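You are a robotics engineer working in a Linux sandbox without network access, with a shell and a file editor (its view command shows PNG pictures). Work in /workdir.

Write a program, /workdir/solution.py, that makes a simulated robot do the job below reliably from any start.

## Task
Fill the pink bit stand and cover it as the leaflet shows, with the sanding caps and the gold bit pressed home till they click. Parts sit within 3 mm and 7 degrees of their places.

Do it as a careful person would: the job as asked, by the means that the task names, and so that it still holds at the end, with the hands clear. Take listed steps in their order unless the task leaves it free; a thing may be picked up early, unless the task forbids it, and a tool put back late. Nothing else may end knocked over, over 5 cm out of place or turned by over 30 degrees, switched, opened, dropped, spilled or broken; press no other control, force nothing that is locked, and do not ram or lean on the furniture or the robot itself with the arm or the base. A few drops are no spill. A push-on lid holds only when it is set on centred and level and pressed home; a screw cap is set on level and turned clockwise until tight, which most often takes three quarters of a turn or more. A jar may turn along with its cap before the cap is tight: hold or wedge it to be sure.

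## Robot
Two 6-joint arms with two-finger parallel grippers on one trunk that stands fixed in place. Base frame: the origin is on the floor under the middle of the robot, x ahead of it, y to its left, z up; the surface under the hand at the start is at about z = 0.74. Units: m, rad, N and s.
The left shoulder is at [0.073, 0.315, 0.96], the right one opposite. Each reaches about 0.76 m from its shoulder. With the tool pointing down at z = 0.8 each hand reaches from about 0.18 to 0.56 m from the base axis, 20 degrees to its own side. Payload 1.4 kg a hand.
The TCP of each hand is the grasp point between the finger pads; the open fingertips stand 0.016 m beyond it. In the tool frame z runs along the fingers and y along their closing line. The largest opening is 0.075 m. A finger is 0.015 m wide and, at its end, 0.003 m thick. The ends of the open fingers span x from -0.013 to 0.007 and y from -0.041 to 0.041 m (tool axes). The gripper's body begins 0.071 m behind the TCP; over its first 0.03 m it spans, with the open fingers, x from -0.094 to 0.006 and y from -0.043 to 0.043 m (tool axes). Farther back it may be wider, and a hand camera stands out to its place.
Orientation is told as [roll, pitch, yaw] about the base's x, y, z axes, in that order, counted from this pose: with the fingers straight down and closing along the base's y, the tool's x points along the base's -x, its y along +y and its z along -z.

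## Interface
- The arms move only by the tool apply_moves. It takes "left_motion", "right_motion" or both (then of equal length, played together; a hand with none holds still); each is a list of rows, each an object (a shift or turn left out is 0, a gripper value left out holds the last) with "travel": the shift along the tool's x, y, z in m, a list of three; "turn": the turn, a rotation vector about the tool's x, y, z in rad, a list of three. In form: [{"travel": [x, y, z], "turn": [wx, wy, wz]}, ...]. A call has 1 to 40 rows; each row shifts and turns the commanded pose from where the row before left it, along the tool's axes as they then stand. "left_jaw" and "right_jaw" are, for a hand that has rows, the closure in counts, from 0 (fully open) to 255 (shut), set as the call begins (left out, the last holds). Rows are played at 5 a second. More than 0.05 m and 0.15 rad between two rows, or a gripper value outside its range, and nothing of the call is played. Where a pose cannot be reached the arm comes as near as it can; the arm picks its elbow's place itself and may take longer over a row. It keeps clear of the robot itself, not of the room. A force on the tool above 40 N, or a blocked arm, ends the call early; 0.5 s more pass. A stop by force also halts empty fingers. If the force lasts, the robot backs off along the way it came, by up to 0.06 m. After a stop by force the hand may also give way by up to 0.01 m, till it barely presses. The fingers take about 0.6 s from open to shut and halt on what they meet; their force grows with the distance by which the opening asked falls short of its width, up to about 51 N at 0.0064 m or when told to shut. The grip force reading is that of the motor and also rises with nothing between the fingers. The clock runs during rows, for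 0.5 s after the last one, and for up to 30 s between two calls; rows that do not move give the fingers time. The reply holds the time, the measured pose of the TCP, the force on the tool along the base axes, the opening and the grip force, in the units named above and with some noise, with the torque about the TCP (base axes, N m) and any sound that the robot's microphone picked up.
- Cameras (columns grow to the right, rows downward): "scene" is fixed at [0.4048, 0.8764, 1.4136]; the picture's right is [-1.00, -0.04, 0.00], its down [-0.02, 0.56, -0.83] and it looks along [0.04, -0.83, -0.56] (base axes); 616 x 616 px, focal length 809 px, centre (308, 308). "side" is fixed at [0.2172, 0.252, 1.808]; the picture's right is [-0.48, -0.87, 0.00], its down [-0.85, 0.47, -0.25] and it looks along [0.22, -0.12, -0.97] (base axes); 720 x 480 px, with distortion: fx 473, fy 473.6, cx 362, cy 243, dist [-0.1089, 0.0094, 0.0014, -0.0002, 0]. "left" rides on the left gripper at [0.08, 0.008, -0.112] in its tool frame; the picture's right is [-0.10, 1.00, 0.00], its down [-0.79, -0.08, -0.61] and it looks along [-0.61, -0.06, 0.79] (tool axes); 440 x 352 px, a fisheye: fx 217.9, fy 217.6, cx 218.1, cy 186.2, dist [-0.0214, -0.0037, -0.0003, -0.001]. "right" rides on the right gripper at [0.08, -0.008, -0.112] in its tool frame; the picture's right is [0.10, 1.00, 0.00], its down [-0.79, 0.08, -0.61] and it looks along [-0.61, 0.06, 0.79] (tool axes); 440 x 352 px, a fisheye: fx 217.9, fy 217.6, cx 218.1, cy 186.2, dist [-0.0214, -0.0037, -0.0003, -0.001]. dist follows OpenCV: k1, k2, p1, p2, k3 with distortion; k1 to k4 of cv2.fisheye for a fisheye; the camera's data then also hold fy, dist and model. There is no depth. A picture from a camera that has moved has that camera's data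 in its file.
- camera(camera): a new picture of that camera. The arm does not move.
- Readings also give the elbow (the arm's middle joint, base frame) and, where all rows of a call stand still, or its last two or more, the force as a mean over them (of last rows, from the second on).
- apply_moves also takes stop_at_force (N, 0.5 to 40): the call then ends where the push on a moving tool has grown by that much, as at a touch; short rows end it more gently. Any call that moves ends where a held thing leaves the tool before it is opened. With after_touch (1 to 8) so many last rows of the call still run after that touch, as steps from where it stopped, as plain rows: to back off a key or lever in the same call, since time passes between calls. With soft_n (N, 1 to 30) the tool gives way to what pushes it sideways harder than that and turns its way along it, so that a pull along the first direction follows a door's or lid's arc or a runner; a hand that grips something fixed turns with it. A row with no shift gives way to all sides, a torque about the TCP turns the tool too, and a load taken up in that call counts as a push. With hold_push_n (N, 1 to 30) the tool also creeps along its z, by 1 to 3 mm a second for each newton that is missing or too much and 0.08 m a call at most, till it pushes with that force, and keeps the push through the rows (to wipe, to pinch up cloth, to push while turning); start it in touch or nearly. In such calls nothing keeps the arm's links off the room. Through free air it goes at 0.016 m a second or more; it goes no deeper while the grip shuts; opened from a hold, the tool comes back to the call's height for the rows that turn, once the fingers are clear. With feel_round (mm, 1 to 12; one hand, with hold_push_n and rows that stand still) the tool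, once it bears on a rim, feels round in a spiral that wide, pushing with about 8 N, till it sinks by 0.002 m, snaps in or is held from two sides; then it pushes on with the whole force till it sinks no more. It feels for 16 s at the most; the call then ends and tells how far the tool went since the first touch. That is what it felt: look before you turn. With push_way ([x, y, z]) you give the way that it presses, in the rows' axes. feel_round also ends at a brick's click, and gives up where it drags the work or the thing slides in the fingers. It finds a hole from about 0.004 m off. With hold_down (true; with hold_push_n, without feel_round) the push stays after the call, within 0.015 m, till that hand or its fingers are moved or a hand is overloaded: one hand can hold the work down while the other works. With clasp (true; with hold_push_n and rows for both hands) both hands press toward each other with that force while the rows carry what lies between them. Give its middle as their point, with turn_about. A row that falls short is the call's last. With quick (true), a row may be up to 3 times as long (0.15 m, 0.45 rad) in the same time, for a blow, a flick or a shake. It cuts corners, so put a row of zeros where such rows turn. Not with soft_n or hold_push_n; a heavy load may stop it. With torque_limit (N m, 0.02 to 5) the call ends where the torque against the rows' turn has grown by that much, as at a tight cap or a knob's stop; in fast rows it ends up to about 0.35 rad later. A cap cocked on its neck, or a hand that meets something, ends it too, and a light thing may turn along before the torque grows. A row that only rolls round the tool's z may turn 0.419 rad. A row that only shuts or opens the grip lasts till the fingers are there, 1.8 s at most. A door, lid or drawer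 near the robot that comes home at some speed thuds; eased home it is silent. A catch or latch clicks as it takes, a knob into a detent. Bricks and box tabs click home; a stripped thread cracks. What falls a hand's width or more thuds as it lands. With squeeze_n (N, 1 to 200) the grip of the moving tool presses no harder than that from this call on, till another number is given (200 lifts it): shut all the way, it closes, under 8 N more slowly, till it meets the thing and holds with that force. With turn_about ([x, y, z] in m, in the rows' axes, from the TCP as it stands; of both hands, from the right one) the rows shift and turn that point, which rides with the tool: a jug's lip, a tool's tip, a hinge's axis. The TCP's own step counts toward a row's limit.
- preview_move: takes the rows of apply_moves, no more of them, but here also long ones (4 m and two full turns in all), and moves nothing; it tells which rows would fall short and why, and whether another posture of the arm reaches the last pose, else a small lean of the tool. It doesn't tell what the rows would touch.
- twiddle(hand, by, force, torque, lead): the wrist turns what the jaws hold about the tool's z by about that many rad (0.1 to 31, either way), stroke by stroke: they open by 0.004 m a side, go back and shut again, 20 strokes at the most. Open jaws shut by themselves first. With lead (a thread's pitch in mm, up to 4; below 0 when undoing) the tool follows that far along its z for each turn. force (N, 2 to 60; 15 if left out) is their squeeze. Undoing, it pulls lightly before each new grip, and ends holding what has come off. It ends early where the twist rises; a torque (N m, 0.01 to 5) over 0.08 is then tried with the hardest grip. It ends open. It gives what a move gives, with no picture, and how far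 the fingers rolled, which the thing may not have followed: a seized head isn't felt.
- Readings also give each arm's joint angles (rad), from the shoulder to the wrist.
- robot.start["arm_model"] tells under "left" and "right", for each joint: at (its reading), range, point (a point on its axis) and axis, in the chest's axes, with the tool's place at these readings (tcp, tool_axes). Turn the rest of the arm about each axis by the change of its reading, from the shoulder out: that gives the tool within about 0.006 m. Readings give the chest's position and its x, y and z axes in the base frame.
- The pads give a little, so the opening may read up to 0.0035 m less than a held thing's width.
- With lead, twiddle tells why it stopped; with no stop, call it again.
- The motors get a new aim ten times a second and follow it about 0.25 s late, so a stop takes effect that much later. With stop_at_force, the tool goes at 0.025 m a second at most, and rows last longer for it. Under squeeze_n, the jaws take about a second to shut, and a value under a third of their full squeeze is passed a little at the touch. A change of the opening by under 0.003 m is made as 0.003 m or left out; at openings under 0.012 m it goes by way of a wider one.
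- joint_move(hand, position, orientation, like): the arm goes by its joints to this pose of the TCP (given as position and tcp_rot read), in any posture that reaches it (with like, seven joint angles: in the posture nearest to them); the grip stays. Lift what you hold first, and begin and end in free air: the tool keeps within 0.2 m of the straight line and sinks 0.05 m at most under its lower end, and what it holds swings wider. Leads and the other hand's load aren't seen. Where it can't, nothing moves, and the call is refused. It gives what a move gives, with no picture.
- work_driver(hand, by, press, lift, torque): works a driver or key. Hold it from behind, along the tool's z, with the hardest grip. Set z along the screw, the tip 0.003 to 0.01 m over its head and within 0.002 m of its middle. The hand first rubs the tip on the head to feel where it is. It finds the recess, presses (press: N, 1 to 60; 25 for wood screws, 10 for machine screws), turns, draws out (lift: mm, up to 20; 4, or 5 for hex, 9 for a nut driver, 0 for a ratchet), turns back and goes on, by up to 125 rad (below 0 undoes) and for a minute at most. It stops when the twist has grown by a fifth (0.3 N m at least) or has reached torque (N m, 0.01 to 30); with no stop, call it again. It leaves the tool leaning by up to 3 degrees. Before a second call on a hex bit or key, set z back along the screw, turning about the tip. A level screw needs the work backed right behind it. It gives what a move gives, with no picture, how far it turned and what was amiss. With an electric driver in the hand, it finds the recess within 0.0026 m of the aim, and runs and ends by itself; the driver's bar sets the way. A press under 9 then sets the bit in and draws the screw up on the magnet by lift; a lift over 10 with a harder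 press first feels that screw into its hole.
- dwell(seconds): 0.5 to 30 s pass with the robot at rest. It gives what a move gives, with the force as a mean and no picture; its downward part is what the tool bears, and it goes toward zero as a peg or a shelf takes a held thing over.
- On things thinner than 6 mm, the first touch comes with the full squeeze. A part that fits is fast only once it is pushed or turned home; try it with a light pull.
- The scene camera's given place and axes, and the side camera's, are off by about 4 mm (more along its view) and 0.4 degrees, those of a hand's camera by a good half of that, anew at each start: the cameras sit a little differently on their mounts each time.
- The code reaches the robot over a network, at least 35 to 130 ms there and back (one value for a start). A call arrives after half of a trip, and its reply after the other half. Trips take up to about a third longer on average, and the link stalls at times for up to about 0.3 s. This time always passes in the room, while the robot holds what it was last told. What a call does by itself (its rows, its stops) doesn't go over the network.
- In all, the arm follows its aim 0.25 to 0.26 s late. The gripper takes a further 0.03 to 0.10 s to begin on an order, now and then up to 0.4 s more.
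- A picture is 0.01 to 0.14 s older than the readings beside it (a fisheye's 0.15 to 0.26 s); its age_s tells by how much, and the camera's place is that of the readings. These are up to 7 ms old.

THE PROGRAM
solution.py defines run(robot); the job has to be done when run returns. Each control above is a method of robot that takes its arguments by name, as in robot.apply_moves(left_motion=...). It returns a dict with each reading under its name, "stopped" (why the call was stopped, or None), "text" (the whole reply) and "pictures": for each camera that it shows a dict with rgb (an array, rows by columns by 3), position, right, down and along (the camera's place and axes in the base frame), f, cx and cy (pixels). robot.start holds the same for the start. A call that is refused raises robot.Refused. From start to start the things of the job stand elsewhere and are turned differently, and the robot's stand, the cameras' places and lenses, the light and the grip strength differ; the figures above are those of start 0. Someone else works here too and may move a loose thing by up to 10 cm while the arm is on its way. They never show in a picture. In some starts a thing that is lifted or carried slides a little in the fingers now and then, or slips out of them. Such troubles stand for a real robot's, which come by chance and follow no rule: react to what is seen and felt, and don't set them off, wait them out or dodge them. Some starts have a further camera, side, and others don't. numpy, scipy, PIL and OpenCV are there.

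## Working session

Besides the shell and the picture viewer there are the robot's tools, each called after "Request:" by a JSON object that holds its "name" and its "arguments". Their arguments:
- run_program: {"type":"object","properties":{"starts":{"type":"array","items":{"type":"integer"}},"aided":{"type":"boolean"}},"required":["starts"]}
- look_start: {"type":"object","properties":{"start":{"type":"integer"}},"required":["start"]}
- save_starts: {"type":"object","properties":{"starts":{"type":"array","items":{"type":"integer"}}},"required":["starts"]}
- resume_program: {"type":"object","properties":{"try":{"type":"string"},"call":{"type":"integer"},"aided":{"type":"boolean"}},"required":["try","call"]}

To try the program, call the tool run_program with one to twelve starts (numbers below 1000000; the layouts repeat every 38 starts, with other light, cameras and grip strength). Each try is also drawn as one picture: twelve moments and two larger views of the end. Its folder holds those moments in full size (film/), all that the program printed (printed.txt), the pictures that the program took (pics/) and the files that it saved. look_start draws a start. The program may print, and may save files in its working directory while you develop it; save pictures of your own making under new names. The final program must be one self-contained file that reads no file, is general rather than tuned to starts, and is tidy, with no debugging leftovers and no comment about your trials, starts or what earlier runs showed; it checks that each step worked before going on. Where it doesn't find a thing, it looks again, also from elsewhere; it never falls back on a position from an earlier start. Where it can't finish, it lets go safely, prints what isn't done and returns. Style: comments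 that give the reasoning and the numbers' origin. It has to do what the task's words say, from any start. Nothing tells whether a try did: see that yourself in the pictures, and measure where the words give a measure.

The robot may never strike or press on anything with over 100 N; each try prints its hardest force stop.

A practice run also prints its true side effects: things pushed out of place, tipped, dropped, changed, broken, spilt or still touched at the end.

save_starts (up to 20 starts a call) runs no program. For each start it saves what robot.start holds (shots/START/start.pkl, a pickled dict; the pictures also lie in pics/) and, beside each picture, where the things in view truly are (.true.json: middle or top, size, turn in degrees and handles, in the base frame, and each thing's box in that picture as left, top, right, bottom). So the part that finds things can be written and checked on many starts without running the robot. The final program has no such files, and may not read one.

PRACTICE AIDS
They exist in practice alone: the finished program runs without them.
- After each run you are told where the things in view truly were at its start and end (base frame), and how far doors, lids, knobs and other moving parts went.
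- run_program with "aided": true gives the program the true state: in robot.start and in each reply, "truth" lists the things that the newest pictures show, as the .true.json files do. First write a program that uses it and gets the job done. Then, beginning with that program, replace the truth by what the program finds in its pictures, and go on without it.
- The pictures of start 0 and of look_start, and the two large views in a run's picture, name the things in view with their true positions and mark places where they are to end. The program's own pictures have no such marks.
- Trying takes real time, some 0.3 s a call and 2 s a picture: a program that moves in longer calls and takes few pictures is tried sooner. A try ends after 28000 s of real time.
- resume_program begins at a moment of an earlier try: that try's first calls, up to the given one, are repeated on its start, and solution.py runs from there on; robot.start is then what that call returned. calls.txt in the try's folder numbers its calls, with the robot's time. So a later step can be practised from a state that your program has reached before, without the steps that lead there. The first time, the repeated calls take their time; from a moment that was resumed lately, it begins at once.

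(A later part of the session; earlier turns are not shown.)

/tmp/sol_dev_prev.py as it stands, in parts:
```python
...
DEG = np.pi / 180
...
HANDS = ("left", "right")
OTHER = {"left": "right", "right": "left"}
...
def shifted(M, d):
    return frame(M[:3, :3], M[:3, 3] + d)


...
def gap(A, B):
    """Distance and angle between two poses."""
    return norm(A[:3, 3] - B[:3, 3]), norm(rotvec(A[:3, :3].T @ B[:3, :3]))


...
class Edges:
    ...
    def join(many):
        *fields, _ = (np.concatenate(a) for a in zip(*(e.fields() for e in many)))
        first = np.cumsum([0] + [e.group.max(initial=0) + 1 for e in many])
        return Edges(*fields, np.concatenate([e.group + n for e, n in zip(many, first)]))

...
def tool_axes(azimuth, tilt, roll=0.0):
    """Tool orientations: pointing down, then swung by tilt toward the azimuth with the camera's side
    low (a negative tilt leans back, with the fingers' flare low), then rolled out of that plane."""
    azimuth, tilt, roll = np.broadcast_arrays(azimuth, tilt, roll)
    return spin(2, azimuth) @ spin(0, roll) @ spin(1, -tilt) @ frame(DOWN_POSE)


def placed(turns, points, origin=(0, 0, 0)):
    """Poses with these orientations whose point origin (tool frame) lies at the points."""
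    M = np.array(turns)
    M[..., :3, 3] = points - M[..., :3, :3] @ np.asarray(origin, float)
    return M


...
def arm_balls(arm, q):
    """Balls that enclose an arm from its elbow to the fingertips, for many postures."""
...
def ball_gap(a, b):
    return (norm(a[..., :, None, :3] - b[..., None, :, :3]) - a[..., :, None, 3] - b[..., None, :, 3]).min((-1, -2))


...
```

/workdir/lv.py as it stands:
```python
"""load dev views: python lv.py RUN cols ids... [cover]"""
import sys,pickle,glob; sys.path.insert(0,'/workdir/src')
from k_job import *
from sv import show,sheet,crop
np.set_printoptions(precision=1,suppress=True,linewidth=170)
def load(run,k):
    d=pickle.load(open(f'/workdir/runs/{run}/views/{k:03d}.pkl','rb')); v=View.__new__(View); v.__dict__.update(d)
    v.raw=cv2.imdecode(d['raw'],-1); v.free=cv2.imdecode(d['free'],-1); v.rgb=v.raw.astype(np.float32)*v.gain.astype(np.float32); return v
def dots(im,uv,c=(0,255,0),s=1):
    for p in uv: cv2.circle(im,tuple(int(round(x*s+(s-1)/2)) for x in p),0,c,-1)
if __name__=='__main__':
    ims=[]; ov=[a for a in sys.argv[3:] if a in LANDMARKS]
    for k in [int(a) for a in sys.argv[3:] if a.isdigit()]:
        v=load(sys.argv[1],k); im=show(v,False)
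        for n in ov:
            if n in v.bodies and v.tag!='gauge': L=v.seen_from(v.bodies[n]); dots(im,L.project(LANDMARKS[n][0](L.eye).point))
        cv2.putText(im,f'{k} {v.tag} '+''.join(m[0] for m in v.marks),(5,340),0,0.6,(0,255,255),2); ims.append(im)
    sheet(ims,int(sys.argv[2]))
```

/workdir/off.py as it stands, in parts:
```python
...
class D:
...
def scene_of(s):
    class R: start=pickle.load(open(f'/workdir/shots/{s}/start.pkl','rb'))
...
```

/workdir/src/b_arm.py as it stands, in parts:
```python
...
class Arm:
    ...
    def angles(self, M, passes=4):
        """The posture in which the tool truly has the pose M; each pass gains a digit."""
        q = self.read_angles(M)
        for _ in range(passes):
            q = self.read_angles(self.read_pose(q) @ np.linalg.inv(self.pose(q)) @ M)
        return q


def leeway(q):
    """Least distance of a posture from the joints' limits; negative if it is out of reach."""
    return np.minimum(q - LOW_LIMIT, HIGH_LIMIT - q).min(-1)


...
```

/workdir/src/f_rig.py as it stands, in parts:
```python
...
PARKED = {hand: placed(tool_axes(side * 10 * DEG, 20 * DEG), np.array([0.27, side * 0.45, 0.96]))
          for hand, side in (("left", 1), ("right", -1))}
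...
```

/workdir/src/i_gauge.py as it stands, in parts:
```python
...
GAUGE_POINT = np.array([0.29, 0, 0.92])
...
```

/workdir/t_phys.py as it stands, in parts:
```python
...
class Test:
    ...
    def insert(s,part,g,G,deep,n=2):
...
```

```bash
cd /workdir && cat off.py; cat src/g_parts.py
```

```text
"""offline scene from truth"""
import json,glob,sys,pickle,time; sys.path.insert(0,'/workdir/src')
import builtins
class D:
    def __getattr__(s,n): return lambda *a,**k: None
builtins.DEV=D()
from k_job import *
from devkit import key
def scene_of(s):
    class R: start=pickle.load(open(f'/workdir/shots/{s}/start.pkl','rb'))
    job=Job(R); T={}
    for f in glob.glob(f'/workdir/shots/{s}/pics/*.true.json'):
        for t in json.load(open(f))['things']: T[key(t['name'])]=t
    sm=T['small mandrel']; Rk=flat_frame(*sm['centre'][:2],(sm['yaw']+90)*DEG)@frame(None,(-0.032,0.016,0))
    job.tracker.place('tray',Rk)
    st=T['stand']; c=[flat_frame(*st['centre'][:2],st['yaw']*DEG+k*np.pi)@frame(None,(-0.0243,0,0)) for k in (0,1)]
    job.tracker.place('stand',min(c,key=lambda M:M[1,0]+0.01*M[0,0]))
    job.scene.surveyed=Rk
    for n,p in job.parts.items():
        t=T.get(n)
        if t and n!='handpiece':
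            y=np.radians(t['yaw']+90); tl=np.radians(t['tilt']); ax=np.array([np.cos(y)*np.sin(tl),np.sin(y)*np.sin(tl),np.cos(tl)])
            p.axis=UP if tl<0.2 else ax; p.centre=np.array(t['centre'])+p.axis*(p.middle-p.length/2)
    return job,T
from f_rig import *


# ---------------------------------------------------------------- colours
# Medians from balanced pictures. The first six are what the parts are seen against.

PALETTE = {"wood": (161, 131, 99), "shaded wood": (84, 65, 46), "tray": (72, 77, 80), "shaded tray": (38, 40, 40),
           "stand": (118, 85, 90), "shaded stand": (112, 68, 76), "orange": (171, 82, 29), "blue": (34, 61, 121),
           "green": (44, 103, 53), "yellow": (165, 136, 40), "pink": (158, 89, 109), "white": (171, 160, 154),
           "purple": (63, 40, 78), "red": (124, 38, 36), "cap": (97, 62, 47), "mandrel": (34, 31, 33),
           "gold": (89, 63, 24)}
COLOURS = list(PALETTE)
BACKGROUNDS = 6


def hue_and_light(rgb):
    """Two log ratios, which shading leaves alone, and the log brightness. The 8 tames dark noise."""
    r, g, b = np.moveaxis(np.log(np.asarray(rgb, np.float32) + 8), -1, 0)
    return r - g + 1j * (b - g), np.log(np.mean(rgb, -1, dtype=np.float32) + 8)


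def colour_chances(rgb, behind):
    """For each pixel the chance of each colour of the palette; the rest is for none of them. The
    tray's and the stand's colours count only where behind says that these may show, and shade is
    far likelier on a wall."""
    hue, light = (a[..., None] for a in hue_and_light(rgb))
    centre, level = hue_and_light(list(PALETTE.values()))
    off = (hue - centre) * np.conj(centre) / np.abs(centre)
    # Noise is some 2 grey levels; gloss and blur mostly make a colour paler, not different.
    sideways = 0.025 + 2 * np.exp(-light) + 0.05 * np.abs(centre)
    paler = sideways + 0.12 * np.abs(centre)
    misfit = (off.real / paler) ** 2 + (off.imag / sideways) ** 2 + ((light - level) / 0.42) ** 2
    likely = (1 + misfit / 8) ** -6 / (sideways * paler)
    for colour in ("tray", "stand"):
        likely[..., COLOURS.index(colour)] *= behind[colour]
        likely[..., COLOURS.index("shaded " + colour)] *= behind[colour] * (1 + 5 * behind["wall"])
    return likely / (likely.sum(-1, keepdims=True) + 0.5)


# ---------------------------------------------------------------- the small parts

SHANK, SHANK_RADIUS = 25 * MM, 1.2 * MM
OUTLINE_POINTS, OUTLINE_STEPS = 24, 46


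def outlines(profile):
    """A head's silhouette at each angle between its axis and the sight line, as complex numbers (real
    part toward the top): evenly spaced points and their outward normals."""
    table = []
    for slant in np.linspace(0, np.pi / 2, OUTLINE_STEPS):
        ring = circle(32)[:, :2] * (np.cos(slant), 1)
        points = np.concatenate([ring * r + (z * np.sin(slant), 0) for z, r in profile])
        hull = cv2.convexHull(points.astype(np.float32))[:, 0] @ np.array([1, 1j])
        hull = np.r_[hull, hull[:1]]
        way = np.r_[0, np.cumsum(np.abs(np.diff(hull)))]
        at = np.arange(OUTLINE_POINTS) * way[-1] / OUTLINE_POINTS
        before, here, after = (np.interp((at + d) % way[-1], way, hull) for d in (-0.7 * MM, 0, 0.7 * MM))
        table.append((here, -1j * (after - before) / np.abs(after - before)))
    return np.array(table, np.complex64)


class Part:
    """A bit, a cap or the handpiece. Its place is that of its head's middle, and its axis runs from foot
    to top. The profile has rows of height over the foot and radius; below it a bit has its shank."""

    def __init__(self, name, profile, waist=None):
        self.name, self.colour = name, name.split()[-1]
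        self.profile = np.array(profile) * MM
        self.is_cap, self.is_bit = self.colour == "cap", bool(self.profile[0, 0])
        self.length, self.radius = self.profile.max(0)
        self.middle = (self.profile[0, 0] + self.length) / 2
        self.waist = waist or self.profile[:2, 0].mean() + 3 * MM * self.is_cap      # where it is best held
        self.outlines = outlines(self.profile - (self.middle, 0))
        # Balls along the axis that fill it: offsets from the middle, and radii.
        z = np.linspace(self.profile[0, 0] + 0.6 * self.radius, self.length - 0.7 * self.radius,
                        4 if self.length < 0.06 else 12)
        shank = [(s, SHANK_RADIUS) for s in np.arange(SHANK_RADIUS, SHANK, 4 * MM) if self.is_bit]
        self.beads = np.r_[np.c_[z, np.interp(z, *self.profile.T)], np.reshape(shank, (-1, 2))] - (self.middle, 0)
        # Points on it with which it may rest on something, from the middle.
        rings = [np.c_[r * np.array([(1, 0), (0, 1), (-1, 0), (0, -1)]), [z] * 4] for z, r in self.profile]
        self.skin = np.concatenate(rings + [[(0, 0, z)] for z, _ in shank]) - UP * self.middle
        # Its radius at every millimetre of its height, for the pads. A mandrel has a steel collar.
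        self.heights = np.arange(0.5 * MM, self.length, MM)
        self.radii = np.interp(self.heights, *self.profile.T, left=SHANK_RADIUS)
        if self.colour == "mandrel":
            self.radii[(self.heights > SHANK) & (self.heights < self.profile[0, 0])] = self.radius + 1.2 * MM
        self.centre = self.axis = None                 # None while it is held or lost
        self.last = None                               # where to begin looking for it then
        self.gauged = False                            # whether its top was told from its foot in a hand

    def point(self, height):
        return self.centre + (height - self.middle) * self.axis

    def frame(self):
        """A frame at its foot, with z along it and y level."""
        level = unit(cross(UP, self.axis) + 1e-9 * EY)
        return frame(np.stack([cross(level, self.axis), level, self.axis], 1), self.point(0))

    def put(self, M):
        self.centre, self.axis = carry(M, UP * self.middle), M[:3, 2]

    def lose(self, near):
        self.last, self.centre, self.axis = near, None, None

    def take_fit(self, centre, axis, boxes):
        """From afar the ends of a cap look much alike, so what a close look told of them is kept. A small
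        error in height is taken out: a part stands or lies on the table, a box or a hole's floor."""
        if self.is_cap and self.gauged and self.axis is not None and axis @ self.axis < -0.7:
            axis = -axis
        self.centre, self.axis = centre, UP if axis[2] > np.cos(14 * DEG) else axis
        skin = carry(self.frame(), self.skin + UP * self.middle)
        floor = np.full(len(skin), TABLE)
        for box in boxes:
            top = box.corners()[:, 2].max()
            over = box.distance(skin * (1, 1, 0) + UP * (top - 3 * MM)) < -1.5 * MM
            floor[over] = np.maximum(floor[over], top - HOLE_DEPTH * (skin[over, 2].min(initial=1) < top - 7 * MM))
        gap = (skin[:, 2] - floor).min()
        if abs(gap) < 2.5 * MM:
            self.centre = self.centre - gap * UP

    def balls(self, M=None):
        M = self.frame() if M is None else M
        return np.c_[carry(M, (self.beads[:, :1] + self.middle) * UP), self.beads[:, 1]]


def make_parts():
    """Profiles in mm, measured from close pictures. The order is the leaflet's."""
    drum = [(25, 6), (42, 6)]
    bullet = [(25, 6), (34, 6), (40, 4.7), (44, 2.9), (47, 0.8)]
    dome = [(25, 6), (37, 6), (40.3, 4.6), (42, 2)]
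    profiles = {"orange": drum, "blue": bullet, "green": dome, "yellow": drum, "pink": bullet, "white": dome,
                "small mandrel": [(27.5, 3.3), (36, 3.3), (39, 1.8)],
                "medium mandrel": [(27.5, 4.7), (39.5, 4.7), (43, 2.6)],
                "large mandrel": [(27.5, 6.2), (44, 6.2), (48, 3.5)],
                "small cap": [(0, 4.8), (13, 4.8), (14.6, 3.3)],
                "medium cap": [(0, 6.3), (16.7, 6.3), (19, 4.2)],
                "large cap": [(0, 7.8), (21, 7.8), (24, 5.3)],
                "purple": [(29, 6), (43, 6)],
                "red": [(24.5, 6.5), (34.5, 6.5), (38.7, 5.2), (41, 2.5)],
                "gold": [(25, 3.3), (38, 3.3), (40, 2)]}
    parts = {name: Part(name, profile) for name, profile in profiles.items()}
    return dict(parts, handpiece=Part("handpiece", [(0, 9.7), (76, 9.7), (92, 6), (93, 5), (106, 5)], 68 * MM))


def backdrop(boxes, eye, points):
    """For an image of points: how far along the sight lines the nearest box is met (1 = at the
    point), and where the tray, the stand and an upright wall of theirs may show."""
    depth = np.full(points.shape[:2], 9, np.float32)
    behind = {colour: np.zeros(depth.shape, np.uint8) for colour in ("tray", "stand")}
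    wall = np.zeros(depth.shape, np.uint8)
    for box in boxes:
        entry = box.entry(eye, points)
        nearer = entry < depth
        depth[nearer] = entry[nearer]
        wall[nearer] = box.local(eye + depth[nearer, None] * (points[nearer] - eye))[:, 2] < box.high[2] - 0.2 * MM
        if box.colour:
            behind[box.colour] |= cv2.dilate(np.uint8(entry < np.inf), np.ones((7, 7), np.uint8))
    behind["wall"] = cv2.dilate(wall, np.ones((3, 3), np.uint8))
    return depth, behind


def colour_peaks(views, boxes, colour, low, high, count):
    """The places between two corners at which the views agree on a small patch of a colour."""
    step = 2.5 * MM
    cells = np.stack(np.meshgrid(*(np.arange(a, b, step, np.float32) for a, b in zip(low, high)), indexing="ij"), -1)
    votes, weight = np.zeros((2,) + cells.shape[:3], np.float32)
    for view in views:
        if "colours" not in view.shared:
            pixels = view.eye + view.rays(np.stack(np.indices(view.free.shape)[::-1], -1))
            depth, behind = backdrop(boxes, view.eye, pixels)
            chances = colour_chances(cv2.GaussianBlur(view.rgb, (0, 0), 0.7), behind)
            seen = np.where(chances.max(-1) > 0.4, chances.argmax(-1), -1)
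            view.shared["colours"] = np.dstack([seen, depth]).astype(np.float32)
        if view.shared.get("region") != (*low, *high):
            uv, distance = view.project(cells), norm(cells - view.eye)
            seen, depth = np.moveaxis(view.read(uv, view.shared["colours"], cv2.INTER_NEAREST), -1, 0)
            w = (distance < depth) * view.shows(uv) * np.minimum(0.2 / distance, 1.2) ** 2
            view.shared.update(region=(*low, *high), cells=(seen.astype(np.int8), w.astype(np.float32)))
        seen, w = view.shared["cells"]
        weight += w
        votes += w * (seen == COLOURS.index(colour))
    share = votes / (weight + 0.5)
    # A head stands out from what is round it; a wall of the same colour does not.
    score = ndimage.gaussian_filter(share, 0.9) - ndimage.gaussian_filter(share, (4, 4, 0))
    top = np.argwhere((score == ndimage.maximum_filter(score, 7)) & (score > 0.1))
    top = top[np.argsort(-score[tuple(top.T)])][:count]
    return [(score[tuple(i)], cells[tuple(i)].astype(float)) for i in top]


class Patches:
    """What some views show round one point, each redrawn as by a plain camera that looks straight at
    it. Places in a patch are complex numbers."""
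    HALF, PITCH = 64, 0.7 * MM

    def __init__(self, views, point, colour, boxes, balls, most=6):
        steps = np.arange(-self.HALF, self.HALF + 1) * self.PITCH
        near = slice(self.HALF - 14, self.HALF + 15)
        self.boxes = [box for box in boxes if box.distance(point) < 0.08]
        self.balls = balls[norm(balls[:, :3] - point) < 0.05]
        found = []
        for view in views:
            if not view.shows(view.project(point + 8 * MM * np.r_[np.eye(3), -np.eye(3)])).any():
                continue
            sight, distance = unit(point - view.eye), norm(point - view.eye)
            axes = np.array([*across(sight), sight])
            plane = point + steps[None, :, None] * axes[0] + steps[:, None, None] * axes[1]
            uv = view.project(plane)
            depth, behind = backdrop(self.boxes, view.eye, plane)
            depth *= distance * view.shows(uv)
            worth = np.mean(depth[near, near] > distance - 3 * MM) * min(0.17 / distance, 1.2) ** 2
            found.append((worth, view, axes, distance, uv, depth, behind))
        found = [f for f in sorted(found, key=lambda f: -f[0])[:most] if f[0] > 0.02]
        self.views = [f[1] for f in found]
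        self.axes = np.reshape([f[2] for f in found], (-1, 3, 3))
        self.eyes = np.reshape([view.eye for view in self.views], (-1, 3))
        distance = np.array([f[3] for f in found])
        self.focal, self.weight = distance / self.PITCH, np.minimum(0.17 / distance, 1.2) ** 2
        self.origin = self.HALF + 1j * (self.HALF + len(steps) * np.arange(len(found)))
        if found:
            rgb = np.concatenate([f[1].read(f[4], how=cv2.INTER_CUBIC) for f in found]).clip(0)
            depth = np.concatenate([f[5] for f in found]).astype(np.float32)
            behind = {name: np.concatenate([f[6][name] for f in found]) for name in behind}
            chances = colour_chances(cv2.GaussianBlur(rgb, (0, 0), 0.6), behind)
            # Another part's colour may lie in front of this one, so it tells less against it.
            own = chances[..., COLOURS.index(colour)]
            evidence = 1.3 * own - 0.3 - 0.7 * chances[..., :BACKGROUNDS].sum(-1)
            self.head = np.dstack([cv2.GaussianBlur(evidence.astype(np.float32), (0, 0), 0.8), depth])
            self.shank, self.wall = np.dstack([np.log(rgb + 20), depth]), behind["wall"].astype(np.float32)

    def project(self, points):
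        """Places and depths of points (..., 3) in all patches (..., patches)."""
        c = np.einsum("vij,...j->...vi", self.axes, points) - np.einsum("vij,vj->vi", self.axes, self.eyes)
        return self.origin + self.focal * (c[..., 0] + 1j * c[..., 1]) / c[..., 2], c[..., 2]

    def read(self, image, places):
        uv = np.ascontiguousarray(places, np.complex64).view(np.float32).reshape(len(places), -1, 2)
        return cv2.remap(image, uv, None, cv2.INTER_LINEAR).reshape(places.shape + (-1,))

    def judge(self, part, centres, axes):
        """For each pose: the head's contrast summed over the views, the shank's (for a cap: its
        mouth's), and how much of the head's outline is in sight."""
        at, depth = self.project(centres)
        run = self.project(centres + MM * axes)[0] - at + 1e-9
        scale = self.focal / depth
        sine, along = np.minimum(np.abs(run) / (MM * scale), 1), scale * run / np.abs(run)
        table = part.outlines[np.round(np.arcsin(sine) / (np.pi / 2) * (OUTLINE_STEPS - 1)).astype(int)]
        rim, normal = (table[:, :, k] * along[..., None].astype(np.complex64) for k in (0, 1))
        offsets = np.array([-2.2, -0.8, 0.8, 2.2], np.float32) * np.float32(MM)
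        got = self.read(self.head, (at[..., None] + rim)[..., None] + normal[..., None] * offsets)
        shows = got[..., 1:3, 1] > depth[..., None, None] - 0.6 * part.radius
        shows = shows[..., 0] & shows[..., 1]
        contrast = (got[..., 0] @ np.array([0.2, 0.3, -0.3, -0.2], np.float32) - 0.3) * shows
        head, visible = contrast.mean(2) @ self.weight, shows.mean(2) @ self.weight

        if part.is_cap:              # the open end has a dark hollow, and the closed one has none
            near = np.where(np.sum(axes[:, None] * (centres[:, None] - self.eyes), -1) > 0, -1, 1)
            end = at + near * part.middle * sine * along
            cosine = np.sqrt(1 - sine * sine)
            spots = 0.5 * part.radius * np.r_[0, np.exp(1j * np.arange(6) * np.pi / 3)]
            spots = end[..., None] + (spots.real * cosine[..., None] + 1j * spots.imag) * along[..., None]
            wall = (at - near * 0.5 * part.radius * cosine * along)[..., None] + 0.5j * part.radius * along[..., None] * [-1, 0, 1]
            got, body = self.read(self.shank, spots), self.read(self.shank, wall)[..., :3].mean((-1, -2))
            hollow = np.clip((body - np.sort(got[..., :3].mean(-1), -1)[..., 1] - 0.35) / 0.3, -1, 1)
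            shows = (got[..., 0, 3] > depth - part.length) * (cosine > 0.4) * (sine > 0.3)
            return head, 0.12 * (-near * hollow * shows) @ self.weight, visible

        # A shank mirrors the room and has no colour of its own: it is a line unlike both its sides.
        # It ends at the foot, which tells it from the long lines that edges and shadows make.
        heights = np.r_[-8, -4, 2:23:4] * MM - part.middle
        place, deep = self.project(centres[:, None] + heights[:, None] * axes[:, None])
        got = self.read(self.shank, place[..., None] + 1j * along[:, None, :, None] * np.array([-2.4, 0, 2.4]) * MM)
        sides = [np.abs(got[..., 1, :3] - got[..., k, :3]) @ np.ones(3, np.float32) / 3 for k in (0, 2)]
        shows = (got[..., 1, 3] > deep - MM) & (got[..., 0, 3] > 0) & (got[..., 2, 3] > 0)
        darker = got[..., 1, 1] < np.minimum(got[..., 0, 1], got[..., 2, 1])
        shows &= ~(darker & (self.read(self.wall, place)[..., 0] > 0.5))       # a low wall is a dark line, too
        shows &= np.abs(heights)[:, None] * sine[:, None] > -table[:, None, :, 0].real.min(-1) + 1.5 * MM
        line = (np.tanh(np.minimum(*sides) / 0.2) - np.r_[0, 0, [0.35] * 6][:, None]) * np.r_[-1, -1, [1.3] * 6][:, None]
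        return head, ((line * shows).mean(1) * sine) @ self.weight, visible


def unrest(part, centres, axes, boxes, balls):
    """What speaks against poses of a part at rest: it is sunk into the table, a box or another part,
    it floats, or it is neither flat nor upright. An upright bit's shank may be in a hole."""
    level = unit(cross(axes, UP + 1e-6 * EX))
    points = centres[:, None] + part.skin @ np.stack([cross(axes, level), level, axes], 1)
    clear = np.min([points[..., 2] - TABLE] + [box.distance(points) for box in boxes], 0)
    shank = ~part.skin[:, :2].any(1)
    in_hole = (axes[:, 2] > 0.9) & np.any(shank & (clear < -2 * MM), 1)
    gap = np.where(in_hole[:, None] & shank, points[..., 2] - (TABLE + TRAY_TOP - HOLE_DEPTH), clear).min(1)
    lean = np.arccos(np.clip(np.abs(axes[:, 2]), 0, 1))
    askew = np.minimum(np.minimum(lean, np.pi / 2 - lean) / (15 * DEG), 1)
    beads = centres[:, None] + part.beads[:, :1] * axes[:, None]
    overlap = part.beads[:, 1:] + balls[:, 3] - norm(beads[:, :, None] - balls[:, :3])
    return (np.maximum(-gap - MM, 0) / (20 * MM) + np.clip(overlap.max((1, 2), initial=0) / (25 * MM) - 0.03, 0, 0.2)
            + np.clip((gap - MM) / (60 * MM), 0, 0.08) + 0.03 * askew
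            + (axes[:, 2] < -0.8) * (0.02 if part.is_cap else 0.1) - 0.06 * in_hole)


class Fit:
    """The best pose of a part in some patches, found by breeding: the best poses of each round have
    children that differ from them by less and less."""

    def __init__(self, part, patches, centre, axis, shift, turn):
        self.centre, self.axis = centre, axis
        self.score, self.quality, self.line, self.visible, self.merit = -1, 0, 0, 0, 0
        if not patches.views:
            return
        wide, total = turn > 0.5, patches.weight.sum()
        centres, axes = np.array([centre]), np.array([axis])
        rounds = 11 if wide else 7
        for k, (ds, dt) in enumerate(zip(np.geomspace(shift, 0.12 * MM, rounds), np.geomspace(turn, 0.012, rounds))):
            n = (900 if k == 0 else 360) if wide else 200
            parent = np.arange(n) % len(centres)
            size = RANDOM.uniform(0.3, 1.3, (n, 1))
            new = unit(axes[parent] + size * dt * RANDOM.normal(size=(n, 3)))
            if wide and k == 0:
                new[::2] = unit(new[::2] * (1, 1, 0.05))
            if wide and k < 7:                           # a head alone hardly tells its ends apart
                new[RANDOM.random(n) < 0.3] *= -1
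            centres = np.r_[centres, centres[parent] + size * ds * RANDOM.normal(size=(n, 3))]
            axes = np.r_[axes, new]
            head, line, visible = patches.judge(part, centres, axes)
            score = (head + 0.6 * line) / total - unrest(part, centres, axes, patches.boxes, patches.balls)
            best = np.argsort(-score)[:max((40 if wide else 24) - 4 * k, 6)]
            centres, axes = centres[best], axes[best]
        i = best[0]
        self.centre, self.axis, self.score, self.visible = centres[0], axes[0], score[i], visible[i]
        self.quality, self.line = head[i] / (visible[i] + 0.1) + 0.3, line[i] / total
        self.merit = self.score * total / (0.7 * visible[i] + 0.3 * total + 0.05) + 0.3
```

```bash
cd /workdir && cat > t_ga.py <<'E'
from off import *
np.set_printoptions(precision=2,suppress=True,linewidth=170)
job,T=scene_of(12); arms=job.rig.arms
for hand in HANDS:
    side = 1 if hand == "left" else -1
    showing = placed(tool_axes(0, 35 * DEG, -side * 50 * DEG), GAUGE_POINT, (0.008, 0, 0.014))
    back = showing[:3, 1] * np.sign(showing[2, 1])
    looking = placed(tool_axes(-side * 30 * DEG, -32 * DEG, side * 35 * DEG), GAUGE_POINT + 0.125 * back, arms[OTHER[hand]].true_mount[:3, 3])
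    print(hand,'back',back, 'hits table at',GAUGE_POINT-back*(0.18/back[2]))
    for dy in np.arange(-0.12,0.13,0.04):
        a=arms[hand].angles(shifted(showing,(0,dy,0))); b=arms[OTHER[hand]].angles(shifted(looking,(0,dy,0)))
        print(round(dy,2),a,leeway(a).round(2),b,leeway(b).round(2), ball_gap(arm_balls(arms[hand],a),arm_balls(arms[OTHER[hand]],b)).round(3))
E
python t_ga.py; python - <<'E'
import sys; sys.path.insert(0,'/workdir')
from lv import *
np.set_printoptions(precision=3,suppress=True)
for r,k in (('044_start12',96),('044_start12',97),('044_start12',98),('044_start3',40),('044_start3',67),('044_start3',68),('044_start3',116),('044_start3',117)):
    v=load(r,k); L=v.poses['left']; R=v.poses['right']; print(r,k,L[:3,3],R[:3,3], 'eye',v.eye)
E
cat src/d_track.py
```

```text
left back [-0.   -0.64  0.77] hits table at [0.29 0.15 0.74]
-0.12 [-1.03  0.16  0.7  -0.3   0.17 -1.23] 0.78 [0.13 0.5  0.22 1.03 0.79 0.4 ] 0.51 0.022
-0.08 [-0.96  0.04  0.83 -0.32  0.11 -1.19] 0.65 [0.24 0.49 0.22 0.92 0.8  0.56] 0.61 0.022
-0.04 [-0.88 -0.08  0.96 -0.32  0.04 -1.15] 0.52 [0.34 0.51 0.2  0.82 0.8  0.71] 0.71 0.022
0.0 [-0.77 -0.2   1.06 -0.3  -0.05 -1.09] 0.42 [0.44 0.53 0.16 0.74 0.79 0.84] 0.74 0.022
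0.04 [-0.63 -0.33  1.14 -0.25 -0.17 -1.02] 0.34 [0.53 0.58 0.09 0.67 0.78 0.97] 0.76 0.022
0.08 [-0.46 -0.44  1.19 -0.17 -0.31 -0.92] 0.29 [ 0.61  0.64 -0.    0.63  0.76  1.07] 0.78 0.022
0.12 [-0.25 -0.52  1.22 -0.06 -0.48 -0.79] 0.26 [ 0.68  0.71 -0.12  0.62  0.73  1.17] 0.8 0.022
right back [0.   0.64 0.77] hits table at [ 0.29 -0.15  0.74]
-0.12 [ 0.25 -0.52  1.22 -0.06  0.48  0.79] 0.26 [-0.68  0.72 -0.13  0.62 -0.73 -1.17] 0.8 0.023
-0.08 [ 0.46 -0.44  1.19 -0.17  0.31  0.92] 0.29 [-0.61  0.65 -0.01  0.63 -0.76 -1.08] 0.78 0.023
-0.04 [ 0.63 -0.33  1.14 -0.25  0.17  1.02] 0.34 [-0.53  0.59  0.09  0.67 -0.78 -0.97] 0.76 0.023
0.0 [ 0.77 -0.2   1.06 -0.3   0.05  1.09] 0.42 [-0.44  0.54  0.15  0.73 -0.79 -0.85] 0.74 0.023
0.04 [ 0.88 -0.08  0.96 -0.32 -0.04  1.15] 0.52 [-0.35  0.51  0.2   0.82 -0.8  -0.71] 0.72 0.023
0.08 [ 0.96  0.04  0.83 -0.32 -0.11  1.19] 0.65 [-0.24  0.5   0.22  0.92 -0.8  -0.56] 0.62 0.023
0.12 [ 1.03  0.16  0.7  -0.3  -0.17  1.23] 0.78 [-0.14  0.5   0.22  1.02 -0.79 -0.41] 0.51 0.023
044_start12 96 [0.275 0.014 0.929] [ 0.237 -0.474  0.907] eye [0.23  0.007 1.02 ]
044_start12 97 [0.29  0.053 0.928] [ 0.262 -0.479  0.912] eye [ 0.023 -0.138 -0.094]
044_start12 98 [ 0.276 -0.027  0.931] [ 0.259 -0.47   0.911] eye [ 0.013 -0.122 -0.062]
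044_start3 40 [0.288 0.014 0.93 ] [ 0.294 -0.456  0.907] eye [ 0.013 -0.139 -0.062]
044_start3 67 [0.288 0.014 0.928] [ 0.337 -0.463  0.869] eye [ 0.021 -0.124 -0.072]
044_start3 68 [0.277 0.01  0.932] [ 0.329 -0.471  0.865] eye [ 0.069 -0.194 -0.051]
044_start3 116 [0.286 0.009 0.932] [ 0.367 -0.463  0.874] eye [ 0.115 -0.245 -0.076]
044_start3 117 [0.276 0.013 0.93 ] [ 0.324 -0.47   0.865] eye [ 0.064 -0.182 -0.047]
from c_marks import *


# ---------------------------------------------------------------- calibration on the job
# The motors' readings miss the fingertips by more than a hole is wide, and differently in each
# posture. So every picture of a hand is matched to the stand, the tray and the hand's own fingers,
# and one Kalman filter learns from that where the landmarks are and how each arm is truly built.

SLACK = 1.2e-3                     # rad of play in each joint ...
SLACK_TRAVEL = 0.15                # ... which is new after the joint has turned this far
LANDMARKS = {"tray": (tray_edges, tray_guesses), "stand": (stand_edges, stand_guesses),
             "plate": (plate_edges, plate_guesses), "cover": (cover_edges, cover_guesses)}
ON_TABLE = np.array([0, 0, 0.3 * MM, 2e-3, 2e-3, 0])      # a landmark lies flat, but for this
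PROPPED = np.array([0, 0, 3 * MM, 0.06, 0.03, 0])         # the cover need not
IN_HAND = np.array([3 * MM, 3 * MM, 3 * MM, 0.03, 0.03, 0.03])      # how well a hand knows what it holds
SHOVED = np.array([0.01, 0.01, 0, 0, 0, 0.08])            # how well a footprint gives its place
TOUCHED = SHOVED / 30                                     # how far a landmark may go when it is touched


class Match:
    """A body fitted to its edges in a view whose pose is given in the body's frame, within a spread."""

    def __init__(self, view, edges, spread):
        uv, normal = edges.in_picture(view)
        seen = view.shows(uv)
        J = pixel_slopes(view, edges.point[seen], normal[seen])
        doubt = np.sqrt(np.percentile(np.sum(J @ spread * J, 1), 90))          # in pixels
        first = np.zeros(6)
        if doubt > 1.5:
            shift, _ = best_shift(view, edges, int(min(3.5 * doubt, 40)))
            first = np.linalg.solve(np.linalg.inv(spread) + J.T @ J / 4, J.T @ normal[seen] @ shift / 4)
        motion, self.spread, agreeing = register(view, edges, spread, first, np.clip(2 * doubt, 4, 9))
        self.seen = inverse(view.pose) @ motion                               # its frame in the camera's
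        # 22 is the 0.1 % point of chi-square with six degrees of freedom. In a wide search a mere
        # corner of a body fits in many places.
        self.likely = twist(motion) @ np.linalg.solve(spread, twist(motion)) < 22 and (doubt < 6 or seen.mean() > 0.55)
        # Long edges agree however far a body has slid along them, so its x and y are counted apart.
        telling = (1 - edges.tangent[:, :2] ** 2) * view.shows(view.project(carry(motion, edges.point)))[:, None]
        self.support = np.min(agreeing @ telling)
        self.share = np.min((agreeing @ telling + 1) / (telling.sum(0) + 3))


class Tracker:
    ARM = {"left": 0, "right": 54}        # 48 errors of the build, then the 6 joints' play
    BODY = {name: 108 + 6 * k for k, name in enumerate(LANDMARKS)}

    def __init__(self):
        self.arms = {hand: Arm(hand) for hand in HANDS}
        self.anchor = {}                  # for each landmark found, the frame its motion counts from
        # The sizes are those that the robot's description gives: millimetres and some degrees.
        build = np.tile([3 * MM] * 3 + [0.015] * 3, (8, 1))
        build[0] = 0.02
        build[range(6), 3 + np.array(JOINT_AXES)] = 0.05
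        build[7] = [2.2 * MM] * 3 + [4e-3] * 3
        self.build = build.ravel()
        arm = np.r_[self.build, [SLACK] * 6]
        self.P = np.diag(np.r_[arm, arm, np.zeros(6 * len(LANDMARKS))] ** 2)
        self.x = np.zeros(len(self.P))

    def body(self, name):
        i = self.BODY[name]
        return self.anchor[name] @ nudge(self.x[i:i + 6])

    def camera(self, hand, q):
        return self.arms[hand].pose(q) @ self.arms[hand].true_mount

    def apply(self, step):
        self.x += step
        for hand, i in self.ARM.items():
            errors = self.x[i:i + 48].reshape(8, 6).copy()
            errors[range(6), 3 + np.array(JOINT_AXES)] += self.x[i + 48:i + 54]
            self.arms[hand].set_errors(errors)

    def joints_turned(self, hand, turns):
        at = self.ARM[hand] + 48 + np.arange(6)
        kept = np.exp(-np.abs(turns) / SLACK_TRAVEL)
        self.P[at] *= kept[:, None]
        self.P[:, at] *= kept
        self.P[at, at] += (1 - kept ** 2) * SLACK ** 2
        self.x[at] *= kept
        self.apply(0)

    def loosen(self, name, spread):
        at = self.BODY[name] + np.arange(6)
        self.P[at, at] += np.square(spread)

    def slopes(self, hand, q, name):
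        """A landmark's frame (for None: the hand's own), and how it seems to move for the hand's
        camera with each unknown."""
        arm, i = self.arms[hand], self.ARM[hand]
        frames = arm.chain(q, arm.true_links)
        frames.append(frames[-1] @ arm.true_mount)
        M = self.body(name) if name else frames[6]
        G = np.zeros((6, len(self.x)))
        into = -np.kron(np.eye(2), M[:3, :3].T)
        for k in range(8) if name else [7]:
            G[:, i + 6 * k:i + 6 * k + 6] = into @ twist_slopes(frames[k], M[:3, 3])
        G[:, i + 48:i + 54] = G[:, i + 6 * np.arange(6) + 3 + np.array(JOINT_AXES)]
        if name:
            G[:, self.BODY[name]:self.BODY[name] + 6] = np.eye(6)
        return M, G

    def prominence(self, view, name):
        """How large a known landmark shows in a picture."""
        if name not in self.anchor:
            return 0
        local = view.seen_from(self.body(name))
        points = LANDMARKS[name][0](local.eye).point
        return np.mean(local.shows(local.project(points)) * local.scale(points))

    def match(self, view, hand, q, name):
        """Fit a landmark or the fingers; None if too little of it is in the picture."""
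        M, G = self.slopes(hand, q, name)
        view.pose = self.camera(hand, q)
        local = view.seen_from(M)
        edges = LANDMARKS[name][0](local.eye) if name else finger_edges()
        if local.shows(local.project(edges.point)).sum() >= 25:
            return Match(local, edges, G @ self.P @ G.T)

    def learn(self, hand, q, name, match):
        """Move all unknowns so that the body lies before the camera as it was fitted."""
        for _ in range(2):
            M, G = self.slopes(hand, q, name)
            S = G @ self.P @ G.T
            gain = np.linalg.solve(S, G @ self.P).T
            self.apply(gain @ twist(inverse(M) @ self.camera(hand, q) @ match.seen))
        self.P -= gain @ (S - match.spread) @ gain.T
        self.P = (self.P + self.P.T) / 2

    def place(self, name, M, spread=None):
        """Start a landmark afresh at a guessed place."""
        at = self.BODY[name] + np.arange(6)
        self.anchor[name] = M
        self.x[at], self.P[at], self.P[:, at] = 0, 0, 0
        self.loosen(name, SHOVED + (PROPPED if name == "cover" else ON_TABLE) if spread is None else spread)

    def explanations(self, view, hand, q, name):
        """Copies of the filter, in growing order of what they suppose has happened."""
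        if name in self.anchor:
            yield [copy.deepcopy(self)]
            trial = copy.deepcopy(self)                  # the arm is off more than usual, or a nudge
            at = self.ARM[hand] + 48 + np.arange(6)
            trial.P[at, at] += (5 * SLACK) ** 2
            at = self.ARM[hand] + np.arange(48)
            trial.P[at, at] += (0.1 * self.build) ** 2
            trial.loosen(name, SHOVED / 4)
            yield [trial]
        view.pose = self.camera(hand, q)                 # not found yet, or carried off
        guesses = LANDMARKS[name][1](view)
        trials = [copy.deepcopy(self) for _ in guesses]
        for trial, M in zip(trials, guesses):
            trial.place(name, M)
        yield trials

    def follow(self, view, hand, q, name):
        """Learn from one landmark in one picture. Returns whether it showed."""
        before = 0
        for trials in self.explanations(view, hand, q, name):
            fits = [(match, trial) for trial in trials if (match := trial.match(view, hand, q, name))]
            if not fits:
                break
            match, trial = max(fits, key=lambda fit: fit[0].support)
            afresh = not np.array_equal(trial.anchor[name], self.anchor.get(name))
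            # In the right place some 0.5 to 0.85 of the edges agree, and in a wrong one under 0.4.
            enough = match.share > max(0.5, before + 0.2) and match.support > 14 if afresh else match.share > 0.42
            before = max(before, match.share * match.likely)
            if match.likely and enough:
                first = not self.anchor
                self.anchor, self.x, self.P = trial.anchor, trial.x, trial.P
                self.learn(hand, q, name, match)
                if first:
                    self.tie_world(name)
                return True
        return False

    def tie_world(self, name):
        """Let the world's frame be the first landmark's, so that what has been found stays put while
        the arms are still being learnt."""
        at = self.BODY[name] + np.array([0, 1, 5])
        self.P -= self.P[:, at] @ np.linalg.solve(self.P[np.ix_(at, at)] + 1e-10 * np.eye(3), self.P[at])

    def see_fingers(self, view, hand, q):
        match = self.match(view, hand, q, None)
        if match and match.share > 0.55:
            self.learn(hand, q, None, match)
```

```bash
cd /workdir && grep -v "^  \[v\|tray share\|  fit" runs/044_start3/log.txt | sed -n 1,110p | cut -c1-330; python - <<'E'
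import sys; sys.path.insert(0,'/workdir')
from lv import *
np.set_printoptions(precision=3,suppress=True)
for r in ('044_start2','044_start17','044_start3','044_start12','044_start35','044_start14'):
    out=[]
    for l in open(f'runs/{r}/log.txt'):
        if ' gauge ' in l and l.startswith('  [v'):
            k=int(l.split()[0][2:]); v=load(r,k); h=v.camera
            out.append(f"{k}{h[0]}:{gap(v.poses[h],PARKED[h])[0]*1000:.0f}")
    print(r,' '.join(out))
E
```

```text
===== orange 1 t 86.9
options [(np.float64(0.01), 'orange', True)]
take orange left risk 0.01 slant 0 w 12.0 open 36 z [0.0, 0.0, -1.0] foot [-1.6  0.  38. ] h [27.4]
pin 0.14 [ 14.6 -46.4 -12.1] [ 0.3  0.7 -0.6]
  press [ 1.1  1.5 -0.7] 4.3 0
  press [ 1.2  3.9 -0.9] 3.3 0
  press [ 1.4  3.3 -1.6] 4.8 0
  press [ 1.8  2.9 -1.8] 4.3 0
  press [ 1.4  2.7 -2.4] 5.8 0
  press [ 0.8  2.8 -3.2] 8.6 0
  press [ 1.5  1.9 -3.8] 8.8 0
  press [ 1.9  2.  -4.7] 11.7 0
  press [ 2.2  2.2 -4.8] 13.5 0
  press [ 2.3  2.2 -4.9] 16.0 0
  press [ 2.1  2.4 -4.8] 18.1 0
recheck 0.47 1.0 [-0.4 -1.6  0. ] ['tray']
miss [-0.3  0.8 -0. ] push 0.7
width 11.3 planned 12.0
draw t 152 ahead 0.0 drawn 0.0 F [-2.5, -0.5, -0.7] pin 17.4 op 11.3 tilt 0.7 true [0.463, 0.25, 0.768] 1 ref [0.524, 0.181, 0.766]
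draw t 160 ahead 1.0 drawn 0.0 F [1.1, 1.2, -0.9] pin 16.0 op 10.6 tilt 0.97 true [0.462, 0.249, 0.768] 2 ref [0.525, 0.181, 0.765]
draw t 169 ahead 0.7 drawn 1.8 F [0.6, 2.2, -2.3] pin 15.8 op 10.6 tilt 0.55 true [0.462, 0.249, 0.769] 4 ref [0.525, 0.181, 0.765]
   << 78 ['stopped in row 23 (left hand): the held thing left the tool; the commanded pose is now the measured one'] stopped in row 23 (left hand): the held thing left the tool; the commanded pose is now the measured one
!!!!! SETBACK the left arm stopped: stopped in row 23 (left hand): the held thing left the tool; the commanded pose is now the measured one
!!!!! SETBACK the orange has to be taken anew
===== blue 1 t 182.9
options [(np.float64(0.01), 'blue', True)]
take blue left risk 0.01 slant 11 w 12.0 open 31 z [0.17, 0.11, -0.98] foot [ 4.6  0.  39.5] h [28.1]
recheck 0.67 1.0 [-0. -0.  0.] ['tray']
miss [0.4 0.3 0.4] push -0.2
width 11.2 planned 12.0
  gauge blue 0.64 foot shift [-0.1  0.   1.3] swing -1
goal risk 0.0 slant 10
poke [-0.5  0. ] [-0.5  0.3] [-0.2  0.7] depth 10.8 lag 0.2 push 1.5 
seat blue 0.76 0.66 2.59 [ 0.4  1.  -1.1] 1
===== orange 2 t 305.7
options [(np.float64(0.02), 'orange', True)]
take orange left risk 0.02 slant -6 w 12.0 open 28 z [0.01, -0.11, -0.99] foot [-4.4  0.  37.8] h [27.2]
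pin 0.14 [ 23.5 -42.6 -11.4] [ 0.2  0.8 -0.6]
  press [-0.1  0.6 -2.4] 3.3 0
  press [ 1.3  1.8 -4.8] 4.5 0
  press [ 0.7  3.4 -5.5] 6.2 0
  press [ 0.9  3.8 -6.5] 8.1 0
  press [ 0.8  3.7 -7.1] 8.2 0
  press [ 1.4  2.8 -7.6] 9.7 0
  press [ 1.5  3.4 -8.2] 12.4 0
  press [ 3.7  2.5 -7.9] 11.9 0
  press [ 3.5  2.9 -8.2] 15.9 0
  press [ 2.9  3.1 -8.4] 18.0 0
recheck 0.51 1.0 [ 0.4 -0.4  0. ] ['tray']
miss [-0.7 -0.2 -0.4] push 1.0
width 10.4 planned 12.0
draw t 360 ahead 0.0 drawn 0.0 F [-1.2, 0.1, 0.8] pin 16.9 op 10.4 tilt 0.72 true [0.454, 0.242, 0.767] 1 ref [0.522, 0.18, 0.766]
draw t 369 ahead 0.2 drawn 0.7 F [-2.2, 0.8, -3.0] pin 17.6 op 10.4 tilt 0.54 true [0.454, 0.242, 0.767] 2 ref [0.522, 0.181, 0.766]
draw t 377 ahead 0.9 drawn 2.2 F [1.1, 2.1, -1.8] pin 16.4 op 10.6 tilt 0.97 true [0.456, 0.244, 0.768] 2 ref [0.523, 0.181, 0.766]
draw t 386 ahead 0.3 drawn 4.4 F [1.4, 3.8, -0.8] pin 15.8 op 10.6 tilt 0.76 true [0.457, 0.246, 0.768] 3 ref [0.523, 0.181, 0.766]
draw t 394 ahead 0.8 drawn 6.3 F [-1.5, 3.5, -1.3] pin 16.0 op 10.4 tilt 0.92 true [0.455, 0.246, 0.769] 2 ref [0.521, 0.182, 0.766]
draw t 402 ahead 0.3 drawn 9.2 F [1.2, 1.2, -2.5] pin 15.4 op 10.6 tilt 0.73 true [0.454, 0.245, 0.77] 2 ref [0.521, 0.182, 0.766]
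draw t 411 ahead 1.2 drawn 10.7 F [1.7, 2.0, -2.7] pin 16.3 op 10.6 tilt 1.28 true [0.454, 0.245, 0.772] 1 ref [0.521, 0.182, 0.766]
draw t 419 ahead 0.7 drawn 14.8 F [0.3, 1.0, -0.9] pin 15.9 op 10.6 tilt 1.07 true [0.454, 0.244, 0.773] 1 ref [0.523, 0.184, 0.765]
draw t 428 ahead 0.5 drawn 17.8 F [-0.1, 1.1, -2.0] pin 15.0 op 10.6 tilt 1.26 true [0.454, 0.244, 0.774] 1 ref [0.523, 0.184, 0.765]
draw t 436 ahead 0.3 drawn 19.4 F [-0.4, 2.7, -2.5] pin 15.3 op 10.4 tilt 1.01 true [0.451, 0.245, 0.775] 1 ref [0.521, 0.185, 0.765]
draw t 445 ahead 0.1 drawn 22.2 F [0.2, 2.1, -3.0] pin 15.2 op 10.4 tilt 0.87 true [0.451, 0.244, 0.775] 1 ref [0.52, 0.184, 0.765]
   << 199 ['stopped in row 3 (left hand): the held thing left the tool; the commanded pose is now the measured one'] stopped in row 3 (left hand): the held thing left the tool; the commanded pose is now the measured one
!!!!! SETBACK the left arm stopped: stopped in row 3 (left hand): the held thing left the tool; the commanded pose is now the measured one
!!!!! SETBACK it slipped out of the fingers
===== green 1 t 461.6
options [(np.float64(0.01), 'green', True)]
take green left risk 0.01 slant -5 w 12.0 open 30 z [0.02, 0.08, -1.0] foot [-5.1  0.  39.5] h [28.9]
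recheck 0.75 1.0 [-0.  -0.8  0. ] ['tray']
miss [ 0.2 -0.1 -0.6] push 0.9
width 11.0 planned 12.0
  gauge green 0.29 foot shift [-0.1 -0.   0.8] swing -7
  gauge green 0.63 foot shift [1.  0.  2.7] swing 3
goal risk 0.0 slant -2
poke [-0.4  0.2] [-0.2  0.3] [-1.7  0.7] depth 5.1 lag 3.2 push 7.8 
poke [-0.4 -0.3] [-0.7  0.5] [-0.5  0. ] depth 8.3 lag 2.7 push 1.5 
seat green 0.73 0.63 2.62 [-0.7  0.2 -1.8] 2
===== orange 3 t 559.2
options [(np.float64(0.03), 'orange', True)]
take orange left risk 0.03 slant -11 w 12.0 open 27 z [-0.17, -0.08, -0.98] foot [-5.6  0.  37.3] h [26.9]
pin 0.15 [ 26.7 -44.7 -11.8] [ 0.3  0.7 -0.6]
  press [ 0.1  1.5 -2.3] 3.1 0
  press [ 0.9  2.9 -3.5] 4.7 0
  press [ 1.2  5.3 -4.3] 6.5 0
  press [ 2.9  5.  -4.7] 8.2 0
  press [ 2.5  5.2 -5. ] 7.7 0
  press [ 3.4  4.8 -5.8] 10.8 0
  press [ 3.7  4.6 -6.1] 11.3 0
  press [ 3.7  4.2 -6.6] 12.5 0
  press [ 3.6  4.1 -7.4] 12.7 0
  press [ 4.   3.3 -8.1] 14.3 0
  press [ 3.7  3.  -8.5] 15.7 0
  press [ 3.5  3.5 -8.9] 17.4 0
recheck 0.55 1.0 [ 0.4 -0.4  0. ] ['tray']
miss [-0.3  0.3  0.1] push 1.4
width 11.3 planned 12.0
draw t 712 ahead -0.0 drawn 0.0 F [-3.1, 1.9, 0.6] pin 17.5 op 11.3 tilt 0.41 true [0.46, 0.25, 0.769] 0 ref [0.524, 0.184, 0.766]
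draw t 720 ahead 0.7 drawn 0.3 F [0.1, -2.3, -2.8] pin 13.4 op 11.3 tilt 0.5 true [0.46, 0.251, 0.771] 0 ref [0.523, 0.184, 0.765]
draw t 729 ahead 0.7 drawn 1.7 F [0.3, 0.4, -5.7] pin 16.2 op 11.0 tilt 0.46 true [0.462, 0.251, 0.774] 2 ref [0.525, 0.184, 0.765]
draw t 737 ahead 1.0 drawn 2.8 F [3.9, 0.6, -5.0] pin 14.2 op 10.8 tilt 0.19 true [0.468, 0.25, 0.775] 6 ref [0.528, 0.181, 0.765]
draw t 746 ahead 1.1 drawn 4.1 F [2.4, 0.6, -5.2] pin 14.2 op 10.6 tilt 0.05 true [0.467, 0.25, 0.776] 6 ref [0.528, 0.181, 0.765]
draw t 754 ahead 1.4 drawn 4.9 F [4.4, -1.0, -8.8] pin 14.0 op 10.4 tilt 0.15 true [0.467, 0.249, 0.776] 5 ref [0.528, 0.181, 0.765]
draw t 763 ahead 1.2 drawn 6.2 F [0.3, 0.0, -10.2] pin 13.7 op 10.4 tilt 0.27 true [0.467, 0.249, 0.777] 5 ref [0.528, 0.181, 0.765]
draw t 771 ahead 2.0 drawn 6.5 F [0.2, -0.4, -10.6] pin 14.3 op 10.4 tilt 0.13 true [0.467, 0.25, 0.778] 5 ref [0.528, 0.181, 0.765]
draw t 780 ahead 0.9 drawn 9.6 F [0.9, -0.6, -11.5] pin 13.6 op 10.6 tilt 0.33 true [0.464, 0.25, 0.779] 3 ref [0.526, 0.183, 0.765]
draw t 788 ahead 1.0 drawn 10.6 F [4.8, -0.3, -7.6] pin 14.0 op 10.6 tilt 0.3 true [0.466, 0.25, 0.779] 6 ref [0.526, 0.182, 0.765]
draw t 797 ahead 0.5 drawn 13.7 F [4.5, -0.3, -7.2] pin 14.0 op 10.6 tilt 0.58 true [0.466, 0.251, 0.78] 7 ref [0.525, 0.183, 0.765]
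draw t 805 ahead 0.7 drawn 15.7 F [2.7, 0.1, -7.5] pin 13.9 op 10.6 tilt 0.4 true [0.465, 0.251, 0.78] 8 ref [0.525, 0.183, 0.765]
draw t 814 ahead 1.6 drawn 16.4 F [-0.1, -0.5, -10.7] pin 14.1 op 10.6 tilt 0.07 true [0.467, 0.25, 0.78] 10 ref [0.526, 0.181, 0.765]
draw t 822 ahead 1.9 drawn 16.9 F [4.6, -0.2, -9.0] pin 13.8 op 10.6 tilt 0.23 true [0.467, 0.25, 0.781] 9 ref [0.526, 0.181, 0.765]
044_start2 22r:2 58r:3 83r:2 95r:3 107r:2 118r:4 128r:4 144r:4 161r:2 171r:4 172r:2 173r:3 180r:2 181r:2 194r:3 213r:2 220r:4 233r:1 243r:5 298r:3
044_start17 28r:3 44r:4 66r:5 95r:3 107r:4 113r:1 126l:3 136r:2 146r:5 157r:1 167r:2 174r:2 187r:2 212l:2 219l:4 232r:4 242r:5 285r:6
044_start3 40r:58 67r:114 68r:113 116r:130 117r:111 118r:124 511r:1 527r:2 537r:1 547r:1 557r:1 567r:2 577r:2 590l:2 609r:1 616r:3 629l:3 645r:1 680l:2
044_start12 97r:57 98r:54 106r:55 107r:61 118r:57 119r:59 127r:57 128r:62 323r:59 324r:63 325r:64 345r:60 346r:62 354r:55 355r:60 363r:56 364r:59 372r:57 373r:61 381r:58 382r:60 390r:54 391r:61 402r:56 403r:60 410r:55 411r:61 470l:6 497l:6
044_start35 50r:82 78r:79 147r:57 172r:58 189r:56 213l:3 224r:2 234r:4 250r:2 266r:1 279r:3 292r:4 308r:2 321r:1 337r:1 387r:2
044_start14 45r:3 71r:2 81r:3 119r:2 144r:3 160r:2 170r:2 180r:4 196r:4 206r:2 207r:3 213r:3 237r:3 275l:4 281l:2 282l:4 283l:3 295l:4 324r:5 340r:6 383r:16 384r:10 385r:10 392r:5
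```

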